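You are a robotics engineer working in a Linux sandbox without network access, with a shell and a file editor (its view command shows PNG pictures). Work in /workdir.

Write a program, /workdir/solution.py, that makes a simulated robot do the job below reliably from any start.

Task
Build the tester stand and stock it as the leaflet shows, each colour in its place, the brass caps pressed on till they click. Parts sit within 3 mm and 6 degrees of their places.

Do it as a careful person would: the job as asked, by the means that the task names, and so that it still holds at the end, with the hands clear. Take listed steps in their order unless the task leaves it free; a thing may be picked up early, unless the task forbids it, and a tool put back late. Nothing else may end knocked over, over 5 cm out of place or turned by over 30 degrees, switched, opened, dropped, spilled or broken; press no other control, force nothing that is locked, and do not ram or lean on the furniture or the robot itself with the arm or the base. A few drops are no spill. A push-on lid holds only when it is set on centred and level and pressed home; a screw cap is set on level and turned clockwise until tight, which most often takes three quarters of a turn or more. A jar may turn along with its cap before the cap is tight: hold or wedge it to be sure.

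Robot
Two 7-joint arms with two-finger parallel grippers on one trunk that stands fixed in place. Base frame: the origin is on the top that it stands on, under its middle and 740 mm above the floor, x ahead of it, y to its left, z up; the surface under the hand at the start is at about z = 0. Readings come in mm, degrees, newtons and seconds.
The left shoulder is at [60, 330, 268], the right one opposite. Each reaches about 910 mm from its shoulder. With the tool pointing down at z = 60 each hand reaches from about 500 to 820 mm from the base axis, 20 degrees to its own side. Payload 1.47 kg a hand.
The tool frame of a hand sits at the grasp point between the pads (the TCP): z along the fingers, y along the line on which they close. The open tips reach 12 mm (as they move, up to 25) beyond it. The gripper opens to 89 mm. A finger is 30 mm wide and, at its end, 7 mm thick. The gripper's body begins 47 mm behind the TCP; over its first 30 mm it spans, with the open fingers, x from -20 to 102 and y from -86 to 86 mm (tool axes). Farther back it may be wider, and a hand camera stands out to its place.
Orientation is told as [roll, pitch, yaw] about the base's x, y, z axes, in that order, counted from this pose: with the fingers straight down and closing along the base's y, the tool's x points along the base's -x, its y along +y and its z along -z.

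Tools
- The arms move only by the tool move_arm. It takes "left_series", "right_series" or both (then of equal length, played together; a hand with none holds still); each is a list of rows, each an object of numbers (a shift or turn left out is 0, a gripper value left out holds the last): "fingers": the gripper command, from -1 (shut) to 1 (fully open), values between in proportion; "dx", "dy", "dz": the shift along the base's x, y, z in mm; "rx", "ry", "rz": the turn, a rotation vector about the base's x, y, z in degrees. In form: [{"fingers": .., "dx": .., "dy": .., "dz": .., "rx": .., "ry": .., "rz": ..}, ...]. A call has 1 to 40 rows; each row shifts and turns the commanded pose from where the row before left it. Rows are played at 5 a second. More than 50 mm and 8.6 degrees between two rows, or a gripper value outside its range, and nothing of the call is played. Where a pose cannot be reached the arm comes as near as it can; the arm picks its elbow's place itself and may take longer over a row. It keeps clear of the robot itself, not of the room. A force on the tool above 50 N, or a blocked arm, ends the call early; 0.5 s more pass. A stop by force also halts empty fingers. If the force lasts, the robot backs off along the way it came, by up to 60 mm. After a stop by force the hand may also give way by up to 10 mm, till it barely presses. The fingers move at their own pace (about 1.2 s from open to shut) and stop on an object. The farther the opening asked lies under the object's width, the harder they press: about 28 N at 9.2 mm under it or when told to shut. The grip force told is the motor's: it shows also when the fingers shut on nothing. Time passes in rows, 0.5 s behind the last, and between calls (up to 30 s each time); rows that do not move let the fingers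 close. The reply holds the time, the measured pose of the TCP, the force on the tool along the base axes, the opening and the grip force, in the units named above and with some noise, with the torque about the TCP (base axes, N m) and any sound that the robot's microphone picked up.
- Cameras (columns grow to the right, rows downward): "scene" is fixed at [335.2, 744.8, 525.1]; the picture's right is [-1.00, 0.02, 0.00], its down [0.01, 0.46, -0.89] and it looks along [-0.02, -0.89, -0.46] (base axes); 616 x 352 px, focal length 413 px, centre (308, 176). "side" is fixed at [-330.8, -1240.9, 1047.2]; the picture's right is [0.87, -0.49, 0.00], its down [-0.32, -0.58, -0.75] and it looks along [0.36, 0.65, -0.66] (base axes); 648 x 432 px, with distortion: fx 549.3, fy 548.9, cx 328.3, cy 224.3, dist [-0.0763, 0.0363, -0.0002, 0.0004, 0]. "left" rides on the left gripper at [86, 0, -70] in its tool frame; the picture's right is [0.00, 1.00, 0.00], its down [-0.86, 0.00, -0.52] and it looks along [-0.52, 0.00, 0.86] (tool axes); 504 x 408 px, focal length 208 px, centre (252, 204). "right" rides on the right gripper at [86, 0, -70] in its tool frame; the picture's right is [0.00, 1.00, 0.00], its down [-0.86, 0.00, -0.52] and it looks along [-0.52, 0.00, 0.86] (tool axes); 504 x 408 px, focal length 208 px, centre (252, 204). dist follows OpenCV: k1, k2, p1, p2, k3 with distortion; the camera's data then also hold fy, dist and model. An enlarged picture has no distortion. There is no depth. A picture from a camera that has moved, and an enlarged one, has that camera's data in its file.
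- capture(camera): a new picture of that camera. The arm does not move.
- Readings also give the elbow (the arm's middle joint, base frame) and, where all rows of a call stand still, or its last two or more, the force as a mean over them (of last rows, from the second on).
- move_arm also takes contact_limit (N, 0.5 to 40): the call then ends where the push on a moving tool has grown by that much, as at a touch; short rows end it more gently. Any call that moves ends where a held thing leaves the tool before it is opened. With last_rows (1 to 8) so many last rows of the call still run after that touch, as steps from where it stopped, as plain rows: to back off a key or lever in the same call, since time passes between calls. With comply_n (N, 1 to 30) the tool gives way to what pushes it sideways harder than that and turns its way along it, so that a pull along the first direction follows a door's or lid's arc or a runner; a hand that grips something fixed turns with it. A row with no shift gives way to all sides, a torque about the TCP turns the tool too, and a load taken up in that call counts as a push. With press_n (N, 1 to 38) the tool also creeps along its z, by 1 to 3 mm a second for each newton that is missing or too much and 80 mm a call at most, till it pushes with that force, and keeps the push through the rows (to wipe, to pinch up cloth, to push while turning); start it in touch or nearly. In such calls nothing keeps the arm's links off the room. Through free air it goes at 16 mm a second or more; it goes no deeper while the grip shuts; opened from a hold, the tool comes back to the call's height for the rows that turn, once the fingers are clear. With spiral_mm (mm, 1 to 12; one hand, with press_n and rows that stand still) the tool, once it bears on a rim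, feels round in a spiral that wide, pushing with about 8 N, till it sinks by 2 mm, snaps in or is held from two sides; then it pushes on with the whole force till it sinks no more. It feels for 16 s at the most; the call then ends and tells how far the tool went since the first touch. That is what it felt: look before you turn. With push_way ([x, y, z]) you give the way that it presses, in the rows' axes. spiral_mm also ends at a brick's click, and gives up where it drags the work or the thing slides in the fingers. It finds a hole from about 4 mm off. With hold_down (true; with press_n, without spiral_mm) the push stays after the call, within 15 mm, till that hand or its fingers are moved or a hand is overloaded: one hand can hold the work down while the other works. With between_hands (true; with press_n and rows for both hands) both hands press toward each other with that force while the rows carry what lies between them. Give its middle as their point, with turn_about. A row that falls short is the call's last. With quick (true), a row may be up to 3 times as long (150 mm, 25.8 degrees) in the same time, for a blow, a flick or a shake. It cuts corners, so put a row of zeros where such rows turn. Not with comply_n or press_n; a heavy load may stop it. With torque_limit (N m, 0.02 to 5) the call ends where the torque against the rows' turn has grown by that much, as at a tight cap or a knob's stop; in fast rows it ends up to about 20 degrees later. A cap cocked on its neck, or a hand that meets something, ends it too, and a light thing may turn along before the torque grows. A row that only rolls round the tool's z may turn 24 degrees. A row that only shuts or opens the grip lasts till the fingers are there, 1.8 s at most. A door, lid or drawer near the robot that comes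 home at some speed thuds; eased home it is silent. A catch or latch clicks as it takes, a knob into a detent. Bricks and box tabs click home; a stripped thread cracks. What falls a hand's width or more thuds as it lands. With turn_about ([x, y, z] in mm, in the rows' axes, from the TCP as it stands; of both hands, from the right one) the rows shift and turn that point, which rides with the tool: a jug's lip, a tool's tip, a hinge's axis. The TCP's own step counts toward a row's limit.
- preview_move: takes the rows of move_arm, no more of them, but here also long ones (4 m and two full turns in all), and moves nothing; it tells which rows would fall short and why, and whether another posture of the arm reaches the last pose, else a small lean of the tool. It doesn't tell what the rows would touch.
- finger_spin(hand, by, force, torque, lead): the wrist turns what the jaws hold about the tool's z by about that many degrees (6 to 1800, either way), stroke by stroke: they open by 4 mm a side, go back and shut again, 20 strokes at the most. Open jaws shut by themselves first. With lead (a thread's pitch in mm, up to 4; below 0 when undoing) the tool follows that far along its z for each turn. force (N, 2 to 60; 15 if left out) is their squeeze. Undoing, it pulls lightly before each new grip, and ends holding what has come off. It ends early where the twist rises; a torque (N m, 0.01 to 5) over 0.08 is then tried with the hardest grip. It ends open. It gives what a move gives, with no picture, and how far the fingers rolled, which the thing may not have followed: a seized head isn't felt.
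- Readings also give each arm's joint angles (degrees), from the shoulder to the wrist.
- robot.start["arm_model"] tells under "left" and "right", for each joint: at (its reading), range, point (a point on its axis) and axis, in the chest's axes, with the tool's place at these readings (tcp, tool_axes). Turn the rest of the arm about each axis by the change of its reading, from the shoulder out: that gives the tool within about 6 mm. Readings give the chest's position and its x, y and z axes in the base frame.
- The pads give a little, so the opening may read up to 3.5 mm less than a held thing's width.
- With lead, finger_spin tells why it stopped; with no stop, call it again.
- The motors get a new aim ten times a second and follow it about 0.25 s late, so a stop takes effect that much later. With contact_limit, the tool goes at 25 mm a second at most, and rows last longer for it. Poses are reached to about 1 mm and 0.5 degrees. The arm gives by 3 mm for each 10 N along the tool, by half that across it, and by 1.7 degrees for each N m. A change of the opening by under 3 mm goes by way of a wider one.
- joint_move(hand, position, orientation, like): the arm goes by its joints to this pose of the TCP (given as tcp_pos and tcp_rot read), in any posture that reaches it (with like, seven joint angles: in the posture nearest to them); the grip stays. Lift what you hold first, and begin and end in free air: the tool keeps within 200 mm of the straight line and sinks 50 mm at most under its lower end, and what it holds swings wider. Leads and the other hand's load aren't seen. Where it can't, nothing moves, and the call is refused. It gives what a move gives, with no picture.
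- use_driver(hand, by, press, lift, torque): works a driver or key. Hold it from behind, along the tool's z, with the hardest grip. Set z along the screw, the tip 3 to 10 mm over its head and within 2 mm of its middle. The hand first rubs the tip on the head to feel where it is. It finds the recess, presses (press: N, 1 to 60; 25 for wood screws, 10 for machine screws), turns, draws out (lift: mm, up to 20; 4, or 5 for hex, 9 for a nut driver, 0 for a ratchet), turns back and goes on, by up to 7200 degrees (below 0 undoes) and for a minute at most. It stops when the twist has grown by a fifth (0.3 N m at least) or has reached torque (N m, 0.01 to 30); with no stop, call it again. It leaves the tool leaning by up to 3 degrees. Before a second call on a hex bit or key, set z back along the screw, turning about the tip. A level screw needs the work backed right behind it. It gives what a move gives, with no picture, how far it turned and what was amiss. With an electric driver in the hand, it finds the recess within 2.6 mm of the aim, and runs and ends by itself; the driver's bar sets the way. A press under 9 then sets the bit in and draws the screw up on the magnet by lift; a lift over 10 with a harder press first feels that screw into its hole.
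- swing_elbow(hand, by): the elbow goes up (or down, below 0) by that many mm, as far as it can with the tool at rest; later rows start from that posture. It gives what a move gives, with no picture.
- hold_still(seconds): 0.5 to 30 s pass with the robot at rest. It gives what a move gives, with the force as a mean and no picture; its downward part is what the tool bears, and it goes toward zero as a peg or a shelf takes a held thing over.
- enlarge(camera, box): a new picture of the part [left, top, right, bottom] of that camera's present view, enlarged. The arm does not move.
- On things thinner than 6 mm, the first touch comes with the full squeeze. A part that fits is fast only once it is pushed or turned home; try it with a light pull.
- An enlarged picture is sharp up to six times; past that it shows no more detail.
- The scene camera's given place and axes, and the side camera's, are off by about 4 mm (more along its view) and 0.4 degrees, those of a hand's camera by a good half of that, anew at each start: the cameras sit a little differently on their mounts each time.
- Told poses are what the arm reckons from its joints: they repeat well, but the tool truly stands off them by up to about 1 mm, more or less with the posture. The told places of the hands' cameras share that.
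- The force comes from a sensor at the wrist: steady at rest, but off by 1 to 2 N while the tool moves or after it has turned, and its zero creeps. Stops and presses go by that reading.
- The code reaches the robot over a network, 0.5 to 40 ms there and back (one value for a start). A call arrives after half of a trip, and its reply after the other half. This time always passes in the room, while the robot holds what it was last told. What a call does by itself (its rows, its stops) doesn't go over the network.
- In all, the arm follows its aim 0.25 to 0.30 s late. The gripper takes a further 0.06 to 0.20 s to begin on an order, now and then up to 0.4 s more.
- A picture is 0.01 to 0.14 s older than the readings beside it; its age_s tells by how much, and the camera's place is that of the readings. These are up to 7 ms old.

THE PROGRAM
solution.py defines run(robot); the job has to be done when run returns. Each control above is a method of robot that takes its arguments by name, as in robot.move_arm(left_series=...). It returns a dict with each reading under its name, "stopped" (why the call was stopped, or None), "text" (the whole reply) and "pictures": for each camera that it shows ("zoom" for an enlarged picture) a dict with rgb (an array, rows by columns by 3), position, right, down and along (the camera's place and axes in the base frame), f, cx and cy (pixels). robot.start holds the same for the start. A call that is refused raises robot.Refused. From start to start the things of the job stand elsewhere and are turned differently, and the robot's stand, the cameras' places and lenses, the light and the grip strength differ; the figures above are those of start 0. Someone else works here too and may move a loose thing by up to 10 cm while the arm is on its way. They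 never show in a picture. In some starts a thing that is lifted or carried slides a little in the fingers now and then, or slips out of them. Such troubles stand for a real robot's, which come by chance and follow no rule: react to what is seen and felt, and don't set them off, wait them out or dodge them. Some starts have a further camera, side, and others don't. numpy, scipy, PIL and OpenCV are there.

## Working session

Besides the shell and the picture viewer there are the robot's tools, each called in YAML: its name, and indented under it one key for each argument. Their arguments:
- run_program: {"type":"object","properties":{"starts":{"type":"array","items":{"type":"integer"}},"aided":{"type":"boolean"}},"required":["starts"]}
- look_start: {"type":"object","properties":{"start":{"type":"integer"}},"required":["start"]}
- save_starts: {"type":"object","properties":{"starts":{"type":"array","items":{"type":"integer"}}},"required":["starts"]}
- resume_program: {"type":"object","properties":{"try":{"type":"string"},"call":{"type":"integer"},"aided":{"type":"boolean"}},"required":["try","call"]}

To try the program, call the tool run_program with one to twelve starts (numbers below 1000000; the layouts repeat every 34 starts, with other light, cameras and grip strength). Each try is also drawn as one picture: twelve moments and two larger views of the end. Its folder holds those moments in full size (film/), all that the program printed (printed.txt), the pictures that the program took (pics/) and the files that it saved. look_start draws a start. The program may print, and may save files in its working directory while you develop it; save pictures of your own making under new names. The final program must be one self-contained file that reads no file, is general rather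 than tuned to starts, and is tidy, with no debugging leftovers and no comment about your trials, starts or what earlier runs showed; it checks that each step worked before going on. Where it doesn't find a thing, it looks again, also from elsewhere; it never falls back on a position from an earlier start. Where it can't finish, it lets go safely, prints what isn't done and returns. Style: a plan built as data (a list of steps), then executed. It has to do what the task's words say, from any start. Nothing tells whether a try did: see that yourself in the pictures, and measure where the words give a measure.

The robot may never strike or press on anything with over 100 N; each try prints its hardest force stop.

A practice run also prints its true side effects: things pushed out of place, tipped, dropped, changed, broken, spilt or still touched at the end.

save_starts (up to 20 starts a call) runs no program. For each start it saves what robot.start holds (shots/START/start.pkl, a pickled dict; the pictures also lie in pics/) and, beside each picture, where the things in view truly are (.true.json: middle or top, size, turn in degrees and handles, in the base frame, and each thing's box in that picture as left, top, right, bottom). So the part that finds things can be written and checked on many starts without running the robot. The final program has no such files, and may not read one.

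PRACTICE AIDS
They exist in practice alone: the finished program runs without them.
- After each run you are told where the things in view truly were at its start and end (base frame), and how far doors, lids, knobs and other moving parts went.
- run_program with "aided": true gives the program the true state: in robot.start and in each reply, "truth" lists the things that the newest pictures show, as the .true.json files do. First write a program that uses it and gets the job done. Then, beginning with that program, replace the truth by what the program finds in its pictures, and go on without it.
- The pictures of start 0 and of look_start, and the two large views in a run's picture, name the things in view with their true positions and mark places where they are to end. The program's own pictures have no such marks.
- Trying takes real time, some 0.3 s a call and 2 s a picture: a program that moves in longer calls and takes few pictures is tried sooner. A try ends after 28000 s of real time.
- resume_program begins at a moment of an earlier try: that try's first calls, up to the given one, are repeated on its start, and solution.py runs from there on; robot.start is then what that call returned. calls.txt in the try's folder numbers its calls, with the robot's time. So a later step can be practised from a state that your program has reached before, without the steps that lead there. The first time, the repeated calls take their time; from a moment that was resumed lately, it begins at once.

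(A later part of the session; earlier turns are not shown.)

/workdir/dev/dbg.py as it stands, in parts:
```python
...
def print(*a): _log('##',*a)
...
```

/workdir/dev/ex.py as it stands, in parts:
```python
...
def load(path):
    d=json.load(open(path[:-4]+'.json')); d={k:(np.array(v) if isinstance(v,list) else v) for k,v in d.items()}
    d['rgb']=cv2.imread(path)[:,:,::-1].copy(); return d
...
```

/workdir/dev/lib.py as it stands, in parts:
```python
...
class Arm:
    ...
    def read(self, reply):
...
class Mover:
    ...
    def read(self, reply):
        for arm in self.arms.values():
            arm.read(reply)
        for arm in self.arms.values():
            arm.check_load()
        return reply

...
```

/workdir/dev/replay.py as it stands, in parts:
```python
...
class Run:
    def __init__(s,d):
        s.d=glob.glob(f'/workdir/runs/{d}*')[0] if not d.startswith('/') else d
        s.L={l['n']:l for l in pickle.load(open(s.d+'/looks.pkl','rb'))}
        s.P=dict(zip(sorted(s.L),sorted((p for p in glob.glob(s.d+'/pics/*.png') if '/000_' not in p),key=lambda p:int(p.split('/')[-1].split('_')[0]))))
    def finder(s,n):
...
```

```bash
cd /workdir && awk '$1>=228 && $1<=262' runs/020_start13/log.txt | grep -v " n0 " | grep -E "cheek|base|##|CHOOSE|swing|shelf" | cut -c1-200; echo; awk '$1>=88 && $1<=124' runs/020_start15/log.txt | grep -v " n0 " | cut -c1-200
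```

```text
 228  373   swing l [-6, -48, 3, 161, 2, 67, 40] [298. 343. 194.] dq 1
 230  375   swing l [-2, -66, -2, 168, -2, 78, 133] [241. 344. 195.] dq 1
 232  381   swing l [16, -64, -2, 167, -2, 77, -120] [242. 287. 195.] dq 0
 234  384   swing l [9, -47, 1, 160, 1, 67, -36] [298. 287. 195.] dq 0
 235  384   fit base [229, 231, 233, 235] 63/67 n22 FLAT [ 0.  -0.5  0.   0.  -0.  -0.2] 
 235  384   fit cheek [229, 231, 233, 235] 69/67 n22 LOOSE [-0.4 11.8 -4.2  1.4  0.1  0.2] 
 235  384   fit cheek [229, 231, 233, 235] 11/67 n1 SEATED [-0.2  0.  -0.   0.   0.   0. ] BAD
 235  384 CHOOSE purple cream jar ('left', '0.6', 'w40', 'tilt -15')
 236  388   swing l [-13, -35, 4, 158, 13, 73, -50] [275. 322. 161.] dq 0
 244  401   swing l [31, -35, 12, 149, 4, 71, -68] [260. 147. 209.] dq 1
 245  403   swing l [62, -16, 7, 139, -16, 52, -102] [243. -28. 207.] dq 1
 247  403   fit base [246, 247] 89/93 n421 FLAT [-1.3 -0.2  0.4 -0.1  0.   0.3] 
 250  409   fit base [249, 250] 86/88 n269 FLAT [ 0.2  0.2  0.2 -0.2  0.  -0. ] 
 255  417 ## SINK purple cream jar at -93 mm proud 0.0 wiggles 0
 260  421   fit base [259, 260] 83/90 n322 FLAT [ 0.2 -0.1  0.3 -0.1 -0.   0.1] 
 260  421 ## SEEN purple cream jar at -93 mm [-92.8 -32.3  10. ]
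 260  421 CHOOSE cheek None
 260  421 ## cheek at -132 mm: no way to take it
 262  423   fit base [262] 83/87 n278 FLAT [-0.1 -0.2  0.2 -0.1 -0.  -0. ] 
 262  423   fit cheek [262] 52/51 n32 LOOSE [ 0.4 -9.  -0.9 -1.4 -2.1  5.5] 
 262  423   fit cheek [262] 64/17 n40 STANDING [ 0.9 -2.1  0.   0.  -0.  -4.8] 
 262  423   fit cheek [262] 64/75 n77 LOOSE [ 0.6 -0.3  1.9 -2.4 -1.3 -0.8] 
 262  423   fit cheek [262] 57/80 n69 SEATED [ 0.3 -0.1  0.3  0.  -0.  -1.3] 
 262  423   fit shelf [262] 80/91 n164 LOOSE [ 0.2 -0.1 -0.4 -0.1 -0.1 -0.2] 
 262  423   fit shelf [262] 80/91 n164 SEATED [-0.1 -0.  -0.2 -0.  -0.  -0.1] 
 262  423 CHOOSE cheek None
 262  423 ## cheek at -132 mm: no way to take it

  89  162   play r 1 [0. 0. 0. 0. 0. 0.] w58.0 F [ 0.  -0.1 -0.1] err [ 0.   0.   0.  -0.  -0.1  0.1] moved [0. 0. 0.] 
  90  164   play r 6 [ 0.  0. 80.  0.  0.  0.] w58.0 F [-0.1  0.  -0.3] err [-0.3  0.1 -0.4  0.1 -0.1  0. ] moved [-0.3  0.1 79.6] 
  92  164   fit base [91, 92] 82/86 n133 FLAT [-0.6 -0.6 -1.3  0.1 -0.   0.1] 
  92  164   fit cheek [91, 92] 45/77 n175 LOOSE [ 0.3  0.4 -0.9 -0.7 -0.1 -0.3] 
  92  164   fit cheek [91, 92] 44/77 n171 SEATED [ 0.2  0.6 -0.1 -0.1  0.  -0.2] 
  92  164 ## SEEN cheek at +132 mm [131.5  26.2   9.9]
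  92  164 CHOOSE shelf ('right', '0.2', 'w50', 'tilt 0')
  93  165   swing r [5, -22, 6, 131, -4, 84, 136] [ 364. -290.  264.] dq 1
  94  167   swing r [-20, -9, -2, 139, 8, 53, 134] [ 421. -450.  154.] dq 1
  95  167   fit forked post [95] 77/40 n41 LOOSE [ 1.7 -1.1 -0.   0.2  0.6  1.2] 
  95  167   fit forked post [95] 75/49 n44 STANDING [-0.3  0.2 -0.   0.   0.  -0.3] 
  95  167   fit header sign [95] 88/63 n114 LOOSE [-0.9 -0.7 -0.5 -0.3  0.7  0.1] 
  95  167   fit header sign [95] 57/66 n173 STANDING [ 0.8 -7.1 -0.1  0.  -0.  -0.6] 
  96  167   fit shelf [96] 85/93 n267 LOOSE [ 0.2 -0.9  1.2  0.2  0.7  0.1] 
  96  167   fit shelf [96] 47/92 n265 STANDING [-1.9 -2.4 -1.3 -0.   0.1  0.4] 
  96  167   fit shelf [96] 85/93 n267 LOOSE [-0. -0.  0.  0.  0.  0.] 
  96  167   fit shelf [96] 47/92 n265 STANDING [-1.9 -2.4 -1.3 -0.   0.1  0.4] 
  97  171   play r 3 [  0.4  -1.  -86.8   0.3   0.7   0.1] w66.0 F [-0.6  0.1  0. ] err [-0.   0.5 -0.5 -0.1 -0.   0. ] moved [  0.2  -0.2 -87.7] 
  98  171   fit shelf [98] 83/90 n163 LOOSE [ 1.   0.3 -0.9 -0.2 -0.  -0. ] 
  98  171   fit shelf [98] 38/90 n158 STANDING [-2.1 -2.4 -3.4 -0.   0.1  0.6] 
  98  171   fit shelf [96, 98] 81/96 n430 LOOSE [-0.4 -0.1  0.3 -0.  -0.1  0. ] 
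  98  171   fit shelf [96, 98] 53/96 n425 STANDING [-1.1 -1.4 -4.6  0.1 -0.2  0.2] 
  99  174   play r 8 [  0.6   0.3 -22.7  -0.2  -0.1  -0. ] w66.0 F [ 0.  -0.1  0.1] err [ 0.2 -0.4  0.2  0.1  0.3  0. ] moved [  0.8  -0.6 -22. ] 
 100  176   play r 1 [0. 0. 0. 0. 0. 0.] w50.1 F [ 0.2 -0.2  0. ] err [ 0.2 -0.4  0.5  0.2 -0.1  0. ] moved [0.  0.  0.3] 
 101  178   play r 8 [  0.   0. 120.   0.   0.   0.] w50.1 F [-0.1  0.  -2. ] err [ 0.  -0.5  0.6  0.2 -0.1  0.1] moved [ -0.2  -0.1 120.1] 
 102  184   swing r [-19, -10, -2, 139, 7, 54, 134] [ 421. -449.  164.] dq 2
 104  184   fit shelf [103, 104] 81/92 n227 GRIPPED [-0.4 -0.   0.2 -0.  -0.   0.1] 
 104  184   fit shelf [103, 104] 81/92 n227 SLID [-0.5 -0.   0.2 -0.  -0.   0.1] 
 104  184   fit shelf [103, 104] 81/92 n227 SLIPPED [-0.5 -0.   0.2 -0.  -0.   0.1] 
 105  188   play r 4 [  -0.4   -0.1 -102.9   -0.    -0.     0.1] w50.1 F [-0.1 -0.1 -1.5] err [-0.2  0.   0.2  0.1  0.2  0.1] moved [  -0.3   -0.2 -102.3] 
 108  189   play r 1 [ 0.2 -0.  -1.2 -0.1 -0.2 -0.1] w50.1 F [ 0.3  0.1 -1.5] err [-0.9  0.4 -0.4  0.3 -0.1  0.2] moved [-0.5  0.3 -1.9] 
 109  190   play r 1 [ 0.7 -0.3  0.7 -0.2  0.3 -0.1] w50.1 F [-0.1 -0.1 -1.7] err [ 0.1  0.5 -0.2 -0.1  0.1 -0.2] moved [ 1.6 -0.2  0.9] 
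 110  191   play r 1 [-0.9 -0.2 -0.2  0.4 -0.2  0.3] w50.1 F [-0.2 -0.1 -1.7] err [-0.4  0.7  0.5 -0.  -0.2 -0.1] moved [-1.4  0.   0.4] 
 111  195   play r 16 [  0.    0.  -17.6   0.    0.    0. ] w50.1 F [ 0.   0.1 -1.3] err [0. 0. 0. 0. 0. 0.] moved [  0.6  -0.4 -15.5] stopped in row 16 (right hand): the force on the tool changed by 
 112  196   play r 4 [0. 0. 0. 0. 0. 0.] w50.1 F [-1.7 -0.6  6.2] err [0. 0. 0. 0. 0. 0.] moved [ 1.2 -0.3 -1. ] 
 112  196 ## SINK shelf at +421 mm proud 0.1 wiggles 0
 114  198   play r 1 [0. 0. 0. 0. 0. 0.] w58.4 F [ 0.  -0.2  0.2] err [ 0.   0.  -0.1  0.   0.   0. ] moved [ 0.   0.  -0.1] 
 115  200   play r 7 [  0.   0. 110.   0.   0.   0.] w58.4 F [ 0.  -0.1  0. ] err [-0.4  0.1  0.  -0.1 -0.  -0. ] moved [ -0.4   0.1 110.1] 
 115  200 ## shelf at +0 mm: no free way for the right arm
 116  201   play r 1 [0. 0. 0. 0. 0. 0.] w66.4 F [0.  0.1 0. ] err [-0.4  0.1 -0.1  0.   0.   0. ] moved [ 0.   0.  -0.1] 
 117  201   fit base [117] 69/51 n18 FLAT [ 0.3 -5.8 -0.2  0.   0.  -0.7] 
 117  201   fit leaflet [117] 41/2 n4 FLAT [-0.9 -1.1 -0.1  0.  -0.  -0.3] BAD
 117  201   fit rack [117] 69/66 n43 FLAT [-0.9 -0.9 -0.4 -0.   0.  -1.1] 
 117  201   fit cheek [117] 39/51 n20 LOOSE [  0.9 -10.7  -4.1  -1.2   1.3  -0.2] 
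 117  201   fit shelf [117] 85/93 n267 LOOSE [-1.6 -0.8  0.2 -0.   0.6  0.2] 
 117  201   fit shelf [117] 49/92 n263 STANDING [-2.8 -2.5 -1.2 -0.   0.1  0.3] 
 117  201   fit green serum bottle [117] 67/63 n41 LOOSE [-1.9 -1.1 -1.8  0.3 -0.9 -0. ] 
 117  201   fit green serum bottle [117] 65/54 n41 STANDING [-0.7 -4.  -0.1  0.   0.  -0. ] 
 117  201   fit yellow serum bottle [117] 13/2 n12 LOOSE [ 0.9  0.9  0.8 -1.1  0.2  0.5] BAD
 117  201   fit yellow serum bottle [117] 11/38 n6  [ 0.6 -0.3 -0.1  0.1 -0.   0.4] BAD
 117  201   fit purple name plate [117] 72/50 n61 LOOSE [-0.4 -1.   0.1  0.2  0.2 -0.1] 
 117  201   fit purple name plate [117] 58/44 n80 STANDING [ 0.8 -1.9 -0.  -0.   0.  -0.2] 
 117  201   fit green name plate [117] 64/59 n54 LOOSE [-0.5  6.8  2.6  0.2  0.1 -0.8] 
 117  201   fit green name plate [117] 65/74 n53 STANDING [0.7 3.8 0.1 0.  0.  0.2] 
 117  201   fit yellow name plate [117] 45/62 n20 LOOSE [-0.8 -0.5 -0.  -0.   0.1  0.9] 
 117  201   fit yellow name plate [117] 61/77 n31 STANDING [ 0.8 -1.6 -0.  -0.  -0.  -0.9] 
 117  201   fit forked post [117] 71/42 n34 LOOSE [ 1.1 -0.8 -0.   0.2  0.6  1.1] 
 117  201   fit forked post [117] 70/42 n33 STANDING [-0.4  0.2 -0.   0.   0.   0.4] 
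 117  201   fit forked post [117] 85/50 n79 LOOSE [ 3.1  4.7  0.1  2.1 -0.9  1.4] 
 117  201   fit forked post [117] 84/52 n80 STANDING [ 1.5  4.2 -0.   0.   0.1  0.4] 
 117  201   fit header sign [117] 88/56 n123 LOOSE [ 0.8  0.4 -0.6  0.6  0.9  0.2] 
 117  201   fit header sign [117] 54/57 n181 STANDING [-0.1 -7.6 -0.1  0.  -0.  -0.8] 
 117  201 CHOOSE cheek ('right', '0.2', 'w50', 'tilt 0')
 118  203   swing r [4, -32, -1, 140, 2, 74, 127] [ 364. -306.  261.] dq 2
 119  205   swing r [29, -27, 6, 156, 2, 53, 123] [ 306. -162.  147.] dq 2
 120  205   fit purple name plate [120] 55/45 n52 LOOSE [ 0.6  1.7  0.9 -0.9  0.9 -0.4] 
 120  205   fit purple name plate [120] 52/58 n72 STANDING [-0.3  0.7 -0.  -0.  -0.   0.2] 
 120  205   fit pink name plate [120] 77/39 n57 LOOSE [ 0.5  1.   0.9 -0.2 -1.5  0.1] 
 120  205   fit pink name plate [120] 51/36 n79 STANDING [ 3.6 -1.  -0.  -0.  -0.  -0.4] 
 120  205   fit green name plate [120] 65/91 n56 LOOSE [ 1.8 -8.9  3.9  1.3  1.2  0.9] 
 120  205   fit green name plate [120] 65/89 n54 STANDING [ 2.3  0.7  0.  -0.  -0.  -0.7] 
 120  205   fit yellow name plate [120] 77/84 n71 LOOSE [ 0.9  2.7 -1.8 -0.8  0.4  0.2] 
 120  205   fit yellow name plate [120] 74/84 n71 STANDING [ 0.3 -0.3 -0.1  0.   0.  -0.1] 
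 120  205   fit forked post [120] 50/51 n20 LOOSE [-1.8 -6.9 -0.2 -0.7  1.9  1. ] 
 120  205   fit forked post [120] 43/51 n23 STANDING [-0.6 -0.8 -0.   0.   0.   0.1] 
 121  205   fit cheek [121] 59/87 n90 LOOSE [ 0.7 12.2  4.5  0.4 -1.3  0.9] 
 121  205   fit cheek [121] 44/87 n91 STANDING [ 0.7 -3.8 -0.4  0.  -0.1 -0.7] 
 121  205 ## cheek at +132 mm: the cheek has moved
 122  206   play r 1 [0. 0. 0. 0. 0. 0.] w74.4 F [ 0.  -0.7 -0.4] err [-0.4 -0.2 -0.1  0.   0.  -0.1] moved [ 0.  -0.2 -0.2] 
 123  206   fit base [123] 76/90 n183 FLAT [-0.   1.5 -1.1 -0.3 -0.1  0.7] 
 123  206   fit rack [123] 70/64 n66 FLAT [ 1.2  2.1  0.6  0.  -0.   1.1] 
 123  206   fit cheek [123] 57/87 n110 LOOSE [-0.   0.4 -0.6 -0.1  0.1 -0. ] 
 123  206   fit cheek [123] 40/86 n112 STANDING [ 1.  -4.7 -0.3  0.  -0.  -1.1] 
 123  206   fit purple name plate [123] 57/57 n51 LOOSE [ 1.3  2.   1.1 -0.2 -1.6 -0.2] 
 123  206   fit purple name plate [123] 50/59 n72 STANDING [-1.  -1.  -0.  -0.  -0.  -0.2] 
 123  206   fit pink name plate [123] 78/43 n57 LOOSE [ 0.6  1.   0.6 -0.1 -1.8 -0.1] 
 123  206   fit pink name plate [123] 50/36 n79 STANDING [ 3.6 -1.  -0.   0.  -0.  -0.4] 
 123  206   fit green name plate [123] 65/92 n56 LOOSE [ 1.7 -8.8  3.9  1.1  1.   0.8] 
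 123  206   fit green name plate [123] 64/89 n54 STANDING [ 2.3  0.9  0.  -0.  -0.  -0.6] 
 123  206   fit yellow name plate [123] 76/83 n71 LOOSE [ 1.1  2.1 -0.3  0.2  0.5  0.2] 
 123  206   fit yellow name plate [123] 73/84 n71 STANDING [ 0.1 -0.  -0.   0.   0.   0.1] 
 123  206   fit forked post [123] 34/2 n20 LOOSE [-3.8  3.5 -0.9  1.7  3.  -2.6] BAD
 123  206   fit forked post [123] 35/2 n20 STANDING [-6.   3.3 -0.   0.   0.  -0.7] BAD
 123  206   fit forked post [123] 58/51 n16 LOOSE [ 0.1 -6.9 -0.  -0.4  0.2  1. ] 
 123  206   fit forked post [123] 58/51 n16 STANDING [-0.8 -0.5 -0.  -0.   0.   0.1] 
 123  206 CHOOSE shelf ('right', '0.1', 'w50', 'tilt 0')
 124  210   swing r [0, -32, 1, 140, 4, 74, 36] [ 364. -307.  260.] dq 0
```

```bash
cd /workdir && awk '$1>=665 && $1<=706' runs/020_start13/log.txt | grep -v " n0 " | cut -c1-190; cd dev && python3 replay.py 020_start13 668 669 683 684 704 705
```

```text
 665 1088   swing r [10, -32, 2, 134, 1, 79, -34] [ 366. -265.  306.] dq 0
 666 1090   swing r [37, -19, 3, 121, 1, 78, -50] [350. -82. 316.] dq 1
 668 1090   fit header sign [667, 668] 81/67 n92 GRIPPED [ 0.  -0.3  0.  -0.1 -0.   0. ] 
 668 1090   fit header sign [667, 668] 80/67 n95 SLID [ 1.5 -0.3 -0.2 -0.1 -0.1  0. ] 
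 668 1090   fit header sign [667, 668] 80/67 n94 SLIPPED [ 1.2 -0.3 -2.1 -0.2 -2.4  0.1] 
 668 1090   fit base [667, 668] 76/89 n370 FLAT [ 1.   1.   0.4  0.  -0.1  0.1] 
 668 1090   fit forked post [667, 668] 49/32 n92 LOOSE [ -6.1  -0.4   0.6  10.1   3.5 -10.5] 
 668 1090   fit forked post [667, 668] 34/2 n30 SEATED [ 0.1  0.1 -0.  -0.   0.  -0.2] BAD
 668 1090   fit forked post [667, 668] 71/62 n18 LOOSE [-8.5 -0.   0.1  0.2  2.   1. ] 
 668 1090   fit forked post [667, 668] 55/2 n13 SEATED [ 0. -0.  0. -0. -0. -0.] BAD
 669 1094   play r 2 [ -1.1  -9.3 -38.5   0.    0.1  -1. ] w4.0 F [-0.2 -0.1  0. ] err [ 0.2  0.   0.5 -0.2 -0.2  0.3] moved [ -0.9  -8.4 -37.8] 
 671 1094   fit base [670, 671] 73/89 n315 FLAT [-0.7 -0.1  0.4  0.1 -0.  -0. ] 
 671 1094   fit forked post [670, 671] 52/42 n121 LOOSE [-1.5  8.1  0.5  4.5 -1.4 10.2] 
 671 1094   fit forked post [670, 671] 49/13 n92 SEATED [-0.3  0.2  0.  -0.   0.1  2.6] BAD
 671 1094   fit forked post [670, 671] 33/2 n3 LOOSE [-0.5 -0.4  0.  -0.3  0.3  0.1] BAD
 671 1094   fit forked post [670, 671] 27/2 n3 SEATED [-0.2 -0.   0.  -0.   0.   0.2] BAD
 672 1095   play r 1 [-1.1 -0.  -1.5  0.2  0.2 -0.2] w4.0 F [0.  0.2 2.7] err [ 0.3  0.4  1.3 -0.6 -0.1 -0. ] moved [-1.1  0.3 -0.7] 
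 673 1096   play r 1 [-0.  -0.3 -0.8  0.4 -0.1  0.3] w4.0 F [ 0.  -0.1  3.6] err [ 0.5  0.6  1.9 -0.9 -0.  -0.2] moved [ 0.2 -0.1 -0.2] 
 674 1097   play r 1 [-0.2 -0.2 -0.6  0.3 -0.   0.2] w4.0 F [-0.2  0.2  3.8] err [ 0.2  0.3  1.9 -1.1 -0.2 -0. ] moved [-0.5 -0.5 -0.6] 
 675 1100   play r 35 [  0.    0.  -71.1   0.    0.    0. ] w4.0 F [-0.2  0.   1.2] err [0. 0. 0. 0. 0. 0.] moved [ 0.   0.1 -6.8] stopped in row 12 (right hand): the force on the tool chang
 676 1102   play r 10 [0. 0. 0. 0. 0. 0.] w4.0 F [0.  0.3 2.5] err [0. 0. 0. 0. 0. 0.] moved [ 0.2 -0.4 -0.2] 
 677 1105   play r 10 [0. 0. 0. 0. 0. 0.] w4.0 F [0.1 0.  1.2] err [0. 0. 0. 0. 0. 0.] moved [-0.3  0.   0.4] 
 678 1107   play r 10 [0. 0. 0. 0. 0. 0.] w4.0 F [0.2 0.2 2.8] err [0. 0. 0. 0. 0. 0.] moved [ 0.5  0.3 -0.8] 
 679 1110   play r 10 [0. 0. 0. 0. 0. 0.] w4.0 F [-0.1  0.2  2.2] err [0. 0. 0. 0. 0. 0.] moved [-0.3  0.1  0.1] 
 679 1110 ## SINK header sign at +0 mm proud 62.5 wiggles 4
 682 1111   fit header sign [681, 682] 82/67 n93 GRIPPED [ 0.4 -0.1  0.  -0.  -0.   0. ] 
 682 1111   fit header sign [681, 682] 84/67 n93 SLID [ 1.  -0.   1.5 -0.1 -0.1  0. ] 
 682 1111   fit header sign [681, 682] 86/67 n85 SLIPPED [-0.7 -0.  -1.  -0.2 -1.8  0.1] 
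 683 1112   play r 3 [ 0.   0.   6.5 -0.2 -0.2 -0.3] w4.0 F [-0.1  0.1 -0.3] err [-0.1  0.2  0.9  0.4  0.1  0.3] moved [-0.1  0.2  7.4] 
 684 1114   play r 4 [ 0.  0. 40.  0.  0.  0.] w4.0 F [-0.1  0.2 -1.1] err [ 0.2 -0.1  0.2  0.4  0.2  0.2] moved [ 0.3 -0.3 39.3] 
 686 1114   fit header sign [685, 686] 81/67 n94 GRIPPED [ 0.2  0.1  0.1 -0.1 -0.1 -0.1] 
 686 1114   fit header sign [685, 686] 79/67 n94 SLID [ 2.6  0.1  2.8  0.  -0.1 -0.1] 
 686 1114   fit header sign [685, 686] 83/67 n94 SLIPPED [ 1.8  0.  -1.  -0.1 -4.3  0. ] 
 686 1114   fit base [685, 686] 73/90 n335 FLAT [-0.2 -0.1 -0.7  0.  -0.1 -0. ] 
 686 1114   fit forked post [685, 686] 66/42 n177 LOOSE [ 0.2 -6.5 -0.5  7.5 -0.5 -0.2] 
 686 1114   fit forked post [685, 686] 61/37 n92 SEATED [ 0.1  0.1  0.  -0.  -0.2 -0.5] 
 686 1114   fit forked post [685, 686] 73/58 n21 LOOSE [-4.7 -0.1  0.  -0.  -0.2 -0.4] 
 687 1116   play r 2 [ -2.  -10.4 -38.9   0.1   0.1  -1.5] w4.0 F [ 0.2  0.  -0.5] err [ 0.6 -0.2  0.2  0.3 -0.2  0.3] moved [ -1.6 -10.5 -38.9] 
 689 1116   fit base [688, 689] 74/89 n367 FLAT [ 0.3  0.3  0.2  0.1 -0.   0.1] 
 689 1116   fit forked post [688, 689] 58/62 n190 LOOSE [-0.2 -5.9  0.9  3.5  0.4  0.2] 
 689 1116   fit forked post [688, 689] 41/45 n117 SEATED [-0.3 -0.2  0.   0.   0.   1.2] 
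 689 1116   fit forked post [688, 689] 55/46 n8 LOOSE [-2.3 -0.1  0.  -0.   0.7  0.3] 
 690 1117   play r 1 [-0.  -5.8 -0.3 -0.3  0.2 -0.9] w4.0 F [ 0.   0.1 -0.5] err [ 0.1  0.5  0.4  0.1 -0.2 -0. ] moved [-0.5 -5.1 -0.1] 
 691 1118   play r 1 [ 0.5 -0.7 -0.2  0.2 -0.   0.3] w4.0 F [-0.1 -0.1 -0.4] err [ 0.7  0.1  0.3 -0.1 -0.2 -0.3] moved [ 1.1 -1.1 -0.4] 
 692 1119   play r 1 [-0.6  0.4  0.2  0.2 -0.   0.3] w4.0 F [ 0.1 -0.2 -0.7] err [ 0.1 -0.3 -0.1  0.3 -0.3 -0.1] moved [-1.2  0.  -0.2] 
 693 1126   play r 34 [  0.    0.  -70.4   0.    0.    0. ] w4.0 F [-0.1 -0.1  0.5] err [0. 0. 0. 0. 0. 0.] moved [  0.6   0.8 -59. ] stopped in row 30 (right hand): the force on the tool ch
 694 1127   play r 6 [0. 0. 0. 0. 0. 0.] w4.0 F [-0.2 -0.3  4.1] err [0. 0. 0. 0. 0. 0.] moved [-0.5  0.  -2.2] 
 695 1129   play r 5 [0. 0. 0. 0. 0. 0.] w4.0 F [ 0.1 -0.6  5.2] err [0. 0. 0. 0. 0. 0.] moved [ 0.6  1.1 -0.7] 
 696 1131   play r 10 [0. 0. 0. 0. 0. 0.] w4.0 F [ 0.  -0.2  2.7] err [0. 0. 0. 0. 0. 0.] moved [-0.6 -1.3  0.8] 
 697 1134   play r 10 [0. 0. 0. 0. 0. 0.] w4.0 F [-0.1  0.   2.4] err [0. 0. 0. 0. 0. 0.] moved [ 0.3 -0.1  0. ] 
 698 1136   play r 10 [0. 0. 0. 0. 0. 0.] w4.0 F [ 0.1 -0.3  2.5] err [0. 0. 0. 0. 0. 0.] moved [-0.7  0.1  0. ] 
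 699 1139   play r 10 [0. 0. 0. 0. 0. 0.] w4.0 F [-0.1 -0.3  2.8] err [0. 0. 0. 0. 0. 0.] moved [ 0.9  0.5 -0.1] 
 700 1140   play r 4 [0. 0. 0. 0. 0. 0.] w4.0 F [-0.3 -0.5  5.3] err [0. 0. 0. 0. 0. 0.] moved [ 0.8  0.1 -1.8] 
 700 1140 ## SINK header sign at +0 mm proud 5.4 wiggles 4
 702 1142   play r 1 [0. 0. 0. 0. 0. 0.] w12.0 F [-0.1  0.1  0.2] err [ 1.   0.  -0.1 -0.1  0.   0. ] moved [ 1.   0.  -0.1] 
 703 1144   play r 6 [ 0.  0. 70.  0.  0.  0.] w12.0 F [ 0.   0.2 -0.2] err [ 0.7 -0.2  0.4 -0.1  0.   0. ] moved [-0.3 -0.2 70.5] 
 705 1144   fit base [704, 705] 71/92 n399 FLAT [ 0.3 -0.8  0.5  0.1 -0.  -0.1] 
 705 1144   fit header sign [704, 705] 45/33 n262 LOOSE [-0.8 -1.3 -2.5 -5.6 -0.   0.7] 
 705 1144   fit header sign [704, 705] 44/22 n234 SEATED [-0.9 -0.  -0.1 -0.  -0.   0.7] 
 705 1144 ## SEEN header sign at +0 mm [ 27.   63.1 157.7]
 705 1144 ## header sign at +0 mm: the header sign is not seen in its seat
 706 1145   play r 1 [0. 0. 0. 0. 0. 0.] w20.0 F [-0.1  0.   0.1] err [ 0.7 -0.1  0.3 -0.1  0.   0. ] moved [ 0.   0.1 -0.1] Traceback (most recent call last):
  File "/workdir/dev/replay.py", line 39, in <module>
    n=int(a); f=R.finder(R.after(n)); l=R.L[n]; l2=R.L[R.after(n)]
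                         ~~~~~~~^^^
  File "/workdir/dev/replay.py", line 23, in after
    ks=sorted(s.L); i=ks.index(n)
                      ~~~~~~~~^^^
ValueError: 669 is not in list
```

```bash
cd /workdir/dev && python3 replay.py 020_start13 667 668 685 688 704 705
```

```text
(no output)
```

View /workdir/m.png

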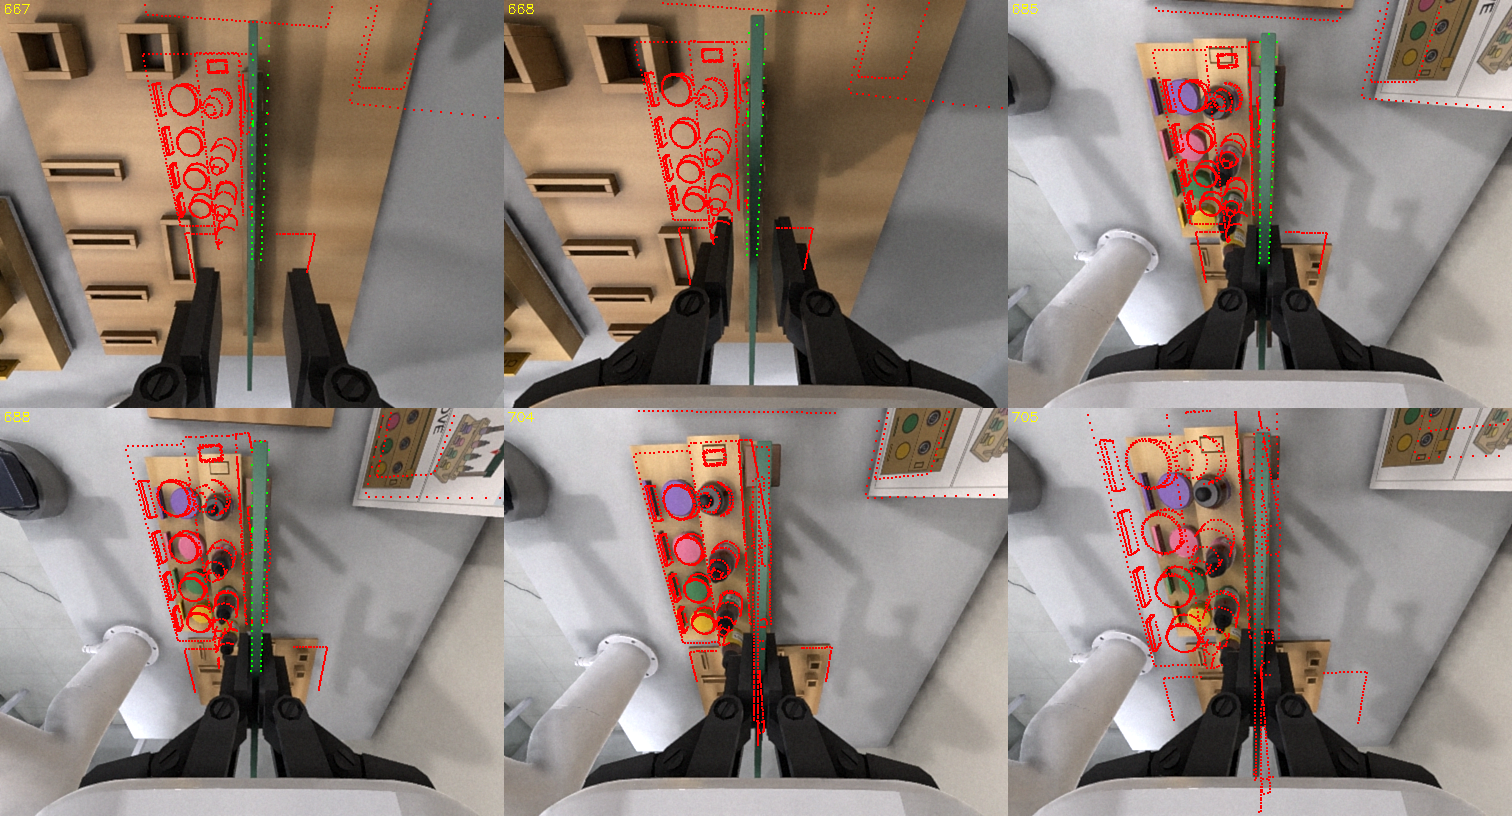

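```bash
cd /workdir/dev && python3 - <<'E'
s=open('replay.py').read()
s=s.replace("s.P=dict(zip(sorted(s.L),sorted((p for p in glob.glob(s.d+'/pics/*.png') if '/000_' not in p),key=lambda p:int(p.split('/')[-1].split('_')[0]))))",
"P=sorted((p for p in glob.glob(s.d+'/pics/*.png') if '/000_' not in p),key=lambda p:int(p.split('/')[-1].split('_')[0])); s.P=dict(zip(sorted(s.L),P[max(len(P)-len(s.L),0):]))")
open('replay.py','w').write(s)
E
ls ../runs/020_start13/pics | wc -l; ls ../runs/020_start13/pics | head; python3 -c "
import pickle; print(len(pickle.load(open('../runs/020_start13/looks.pkl','rb'))))"; cd ..; awk '$1>=515 && $1<=544' runs/020_start2/log.txt | grep -v " n0 " | cut -c1-170;  cd dev; python3 replay.py 020_start2 526 527 529 530 542 543
```

```text
2002
000_left.json
000_left.png
000_right.json
000_right.png
000_scene.json
000_scene.png
000_side.json
000_side.png
001_left.json
001_left.png
995
 515  929   swing r [11, -44, -3, 145, -2, 79, -125] [ 323. -300.  279.] dq 1
 516  932   swing r [-21, -19, 1, 149, 0, 50, -20] [ 380. -450.  154.] dq 2
 517  932   fit header sign [517] 86/82 n136 LOOSE [ 0.2 -0.1  1.4  0.  -0.9 -0. ] 
 517  932   fit header sign [517] 86/81 n138 STANDING [-0. -0. -0.  0. -0.  0.] 
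 517  932   fit header sign [517] 86/81 n136 LOOSE [ 0.  -0.   1.5  0.  -0.9 -0. ] 
 517  932   fit header sign [517] 86/81 n138 STANDING [-0.  0. -0.  0. -0.  0.] 
 518  936   play r 3 [  0.2  -0.1 -78.    0.   -0.   -0. ] w20.0 F [ 0.  -0.2  0.4] err [-0.  -0.   0.3 -0.1  0.2 -0. ] moved [  0.8   0.  -77. ] 
 519  936   fit header sign [519] 84/61 n87 LOOSE [ 0.  -0.3  1.5 -0.9 -0.1 -0. ] 
 519  936   fit header sign [519] 83/64 n89 STANDING [ 0.1  0.4  0.1 -0.  -0.   0. ] 
 519  936   fit header sign [517, 519] 87/80 n223 LOOSE [ 0.1 -0.   1.5  0.1 -0.9  0. ] 
 519  936   fit header sign [517, 519] 86/81 n227 STANDING [-0.1 -0.   0.   0.  -0.   0. ] 
 520  938   play r 8 [  0.1   0.1 -21.9   0.   -0.    0. ] w20.0 F [-0.2  0.   0.1] err [ 0.1 -0.4  0.8 -0.1  0.2 -0. ] moved [  0.2  -0.3 -21.5] 
 521  939   play r 1 [0. 0. 0. 0. 0. 0.] w4.0 F [-0.3 -0.1  0.2] err [ 0.  -0.4  0.7 -0.1  0.2 -0. ] moved [-0.1  0.  -0.1] 
 522  942   play r 8 [  0.   0. 120.   0.   0.   0.] w4.0 F [-0.2  0.1 -0.9] err [ 0.1 -0.3  1.2 -0.1  0.2 -0. ] moved [  0.1   0.1 120.5] 
 523  944   swing r [2, -16, 8, 118, 2, 78, 10] [ 450. -255.  317.] dq 0
 525  944   fit header sign [524, 525] 87/67 n90 GRIPPED [ 0.  -0.1 -0.1 -0.   0.   0. ] 
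 525  944   fit header sign [524, 525] 84/67 n89 SLID [-0.3 -0.1 -2.8 -0.   0.   0. ] 
 525  944   fit header sign [524, 525] 84/67 n87 SLIPPED [-0.2 -0.1 -2.3 -0.   0.8  0.1] 
 525  944   fit base [524, 525] 78/82 n504 FLAT [ 0.2 -0.1  0.7  0.  -0.1 -0.1] 
 525  944   fit forked post [524, 525] 79/2 n30 LOOSE [ 0.9  0.1  1.3 -0.   0.9  0. ] BAD
 525  944   fit forked post [524, 525] 73/2 n29 SEATED [ 1.7  0.1 -0.  -0.   0.3 -0.1] BAD
 525  944   fit forked post [524, 525] 51/2 n5 LOOSE [ 0.   0.1  0.   0.7 -0.  -0. ] BAD
 525  944   fit forked post [524, 525] 31/2 n2 SEATED [ 0.   0.1 -0.   0.  -0.   0.1] BAD
 526  947   play r 2 [ -0.3  -0.3 -38.6   0.    0.   -0.1] w4.0 F [-0.2 -0.1 -0.7] err [ 0.1 -0.5 -0.4 -0.2  0.1 -0.1] moved [ -0.4   0.3 -38.7] 
 528  947   fit base [527, 528] 78/80 n502 FLAT [-0.2  0.   0.3 -0.  -0.   0.1] 
 528  947   fit forked post [527, 528] 82/2 n36 LOOSE [ 0.9 -0.2  2.6 -0.   0.8 -0.1] BAD
 528  947   fit forked post [527, 528] 74/2 n37 SEATED [ 1.5 -0.1  0.2  0.   0.2 -0.3] BAD
 529  948   play r 1 [ 0.1  0.7 -1.   0.2 -0.1  0.2] w4.0 F [-0.1  0.  -0.4] err [ 0.2 -0.1  0.5  0.1 -0.1  0.1] moved [ 0.1  1.1 -0.2] 
 530  949   play r 1 [-0.  -0.4 -0.8 -0.3  0.1 -0.2] w4.0 F [ 0.1 -0.2 -0.7] err [ 0.2  0.3  0.1 -0.1 -0.1 -0.2] moved [ 0.   0.  -1.2] 
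 531  950   play r 1 [-0.  -0.4  0.4  0.2  0.   0.2] w4.0 F [-0.1  0.2 -0.7] err [-0.  -0.2  0.6 -0.3 -0.2  0.1] moved [-0.2 -0.9  0.9] 
 532  956   play r 35 [  0.    0.  -71.5   0.    0.    0. ] w4.0 F [ 0.  -0.4  0.6] err [0. 0. 0. 0. 0. 0.] moved [  0.5   0.7 -64.9] stopped in row 32 (right hand): the 
 533  958   play r 4 [0. 0. 0. 0. 0. 0.] w4.0 F [-0.1 -0.4  5.3] err [0. 0. 0. 0. 0. 0.] moved [ 0.4 -0.1 -0.1] 
 534  960   play r 10 [0. 0. 0. 0. 0. 0.] w4.0 F [ 0.1 -0.1  3. ] err [0. 0. 0. 0. 0. 0.] moved [-0.7 -0.8  0.2] 
 535  963   play r 10 [0. 0. 0. 0. 0. 0.] w4.0 F [0.2 0.  0.9] err [0. 0. 0. 0. 0. 0.] moved [-0.2  0.6 -0.2] 
 536  965   play r 10 [0. 0. 0. 0. 0. 0.] w4.0 F [ 0.  -0.2  3.3] err [0. 0. 0. 0. 0. 0.] moved [ 0.5 -0.5  0. ] 
 537  968   play r 10 [0. 0. 0. 0. 0. 0.] w4.0 F [0.1 0.  0.7] err [0. 0. 0. 0. 0. 0.] moved [-0.4  0.1  0. ] 
 538  969   play r 4 [0. 0. 0. 0. 0. 0.] w4.0 F [-0.5 -0.3  7. ] err [0. 0. 0. 0. 0. 0.] moved [1.7 0.2 0.2] 
 538  969 ## SINK header sign at +0 mm proud 5.7 wiggles 4
 540  971   play r 1 [0. 0. 0. 0. 0. 0.] w12.0 F [ 0.1 -0.2  0.2] err [ 0.   0.  -0.1  0.   0.   0. ] moved [ 0.   0.  -0.1] 
 541  973   play r 6 [ 0.  0. 70.  0.  0.  0.] w12.0 F [ 0.  -0.2  0.1] err [ 0.2  0.1  0.1 -0.  -0.1 -0. ] moved [ 0.2  0.1 70.2] 
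 543  973   fit base [542, 543] 79/86 n480 FLAT [ 0.1  0.1  0.2 -0.  -0.1 -0. ] 
 543  973   fit header sign [542, 543] 86/86 n377 LOOSE [-6.9 -0.4  3.8 -0.8 -3.6  0.1] 
 543  973   fit header sign [542, 543] 81/83 n252 SEATED [ 0.4 -0.1  0.3  0.   0.   0. ] 
 543  973 ## SEEN header sign at +0 mm [  5.2  71.  163.9]
 543  973 ## header sign at +0 mm: the header sign is not seen in its seat
 544  974   play r 1 [0. 0. 0. 0. 0. 0.] w20.0 F [-0.1 -0.1 -0.1] err [ 0.3  0.3 -0.1  0.   0.   0. ] moved [ 0.1  0.2 -0.2] Traceback (most recent call last):
  File "/workdir/dev/replay.py", line 39, in <module>
    n=int(a); f=R.finder(R.after(n)); l=R.L[n]; l2=R.L[R.after(n)]
                         ~~~~~~~^^^
  File "/workdir/dev/replay.py", line 23, in after
    ks=sorted(s.L); i=ks.index(n)
                      ~~~~~~~~^^^
ValueError: 526 is not in list
```

```bash
cd /workdir && for d in runs/015_* runs/016_* runs/020_*; do echo "== $d"; grep -nE "left the tool|slipped|thud" $d/log.txt | cut -c1-210 | head -6; done
```

```text
== runs/015_start13
677: 551  754 ## brass cap at +110 mm the right arm was stopped: stopped (right hand): the held thing left the tool; the commanded pose is now the measured one
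== runs/015_start14
155: 127  220   play l 8 [  0.   0. 130.   0.   0.   0.] w0.0 F [0.2 0.  0.1] err [0. 0. 0. 0. 0. 0.] moved [ -0.9   0.1 124.8] stopped in row 8 (left hand): the held thing left the tool; the commanded pose is 
== runs/015_start15
== runs/015_start2
652: 548  668    TEXT heard: thud
714: 580  705    TEXT heard: thud
== runs/016_start13
== runs/016_start14
294: 199  328   play l 8 [  0.   0. 120.   0.   0.   0.] w0.0 F [ 0.7 -0.9  3.5] err [0. 0. 0. 0. 0. 0.] moved [ 1.4 -0.1 83.6] stopped in row 8 (left hand): the held thing left the tool; the commanded pose is 
== runs/016_start15
133: 102  236 ## shelf at +0 mm the right arm was stopped: stopped (right hand): the held thing left the tool; the commanded pose is now the measured one
== runs/016_start2
352: 232  477   play l 8 [  0.   0. 130.   0.   0.   0.] w0.0 F [ 0.2 -0.3  0. ] err [0. 0. 0. 0. 0. 0.] moved [ -0.4   0.3 129.4] stopped in row 8 (left hand): the held thing left the tool; the commanded pose 
== runs/020_start13
170: 110  209 ## shelf at +0 mm: the shelf slipped out of the fingers
1901: 848 1484    TEXT heard: thud
1902: 848 1484 ## cheek at -132 mm: the cheek slipped out of the fingers
3907:1490 3085 ## purple serum bottle at -93 mm: the purple serum bottle slipped out of the fingers
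== runs/020_start14
174: 108  209    TEXT heard: thud
175: 108  209 ## shelf at +0 mm: the shelf slipped out of the fingers
== runs/020_start15
500: 275  444    TEXT heard: thud
563:    raise Setback(f"the {thing} slipped out of the fingers")
564:<run_path>.Setback: the shelf slipped out of the fingers
== runs/020_start2
132:  81  159    TEXT heard: thud
133:  81  159 ## cheek at +132 mm: the cheek slipped out of the fingers
1422: 674 1285    TEXT heard: thud
```

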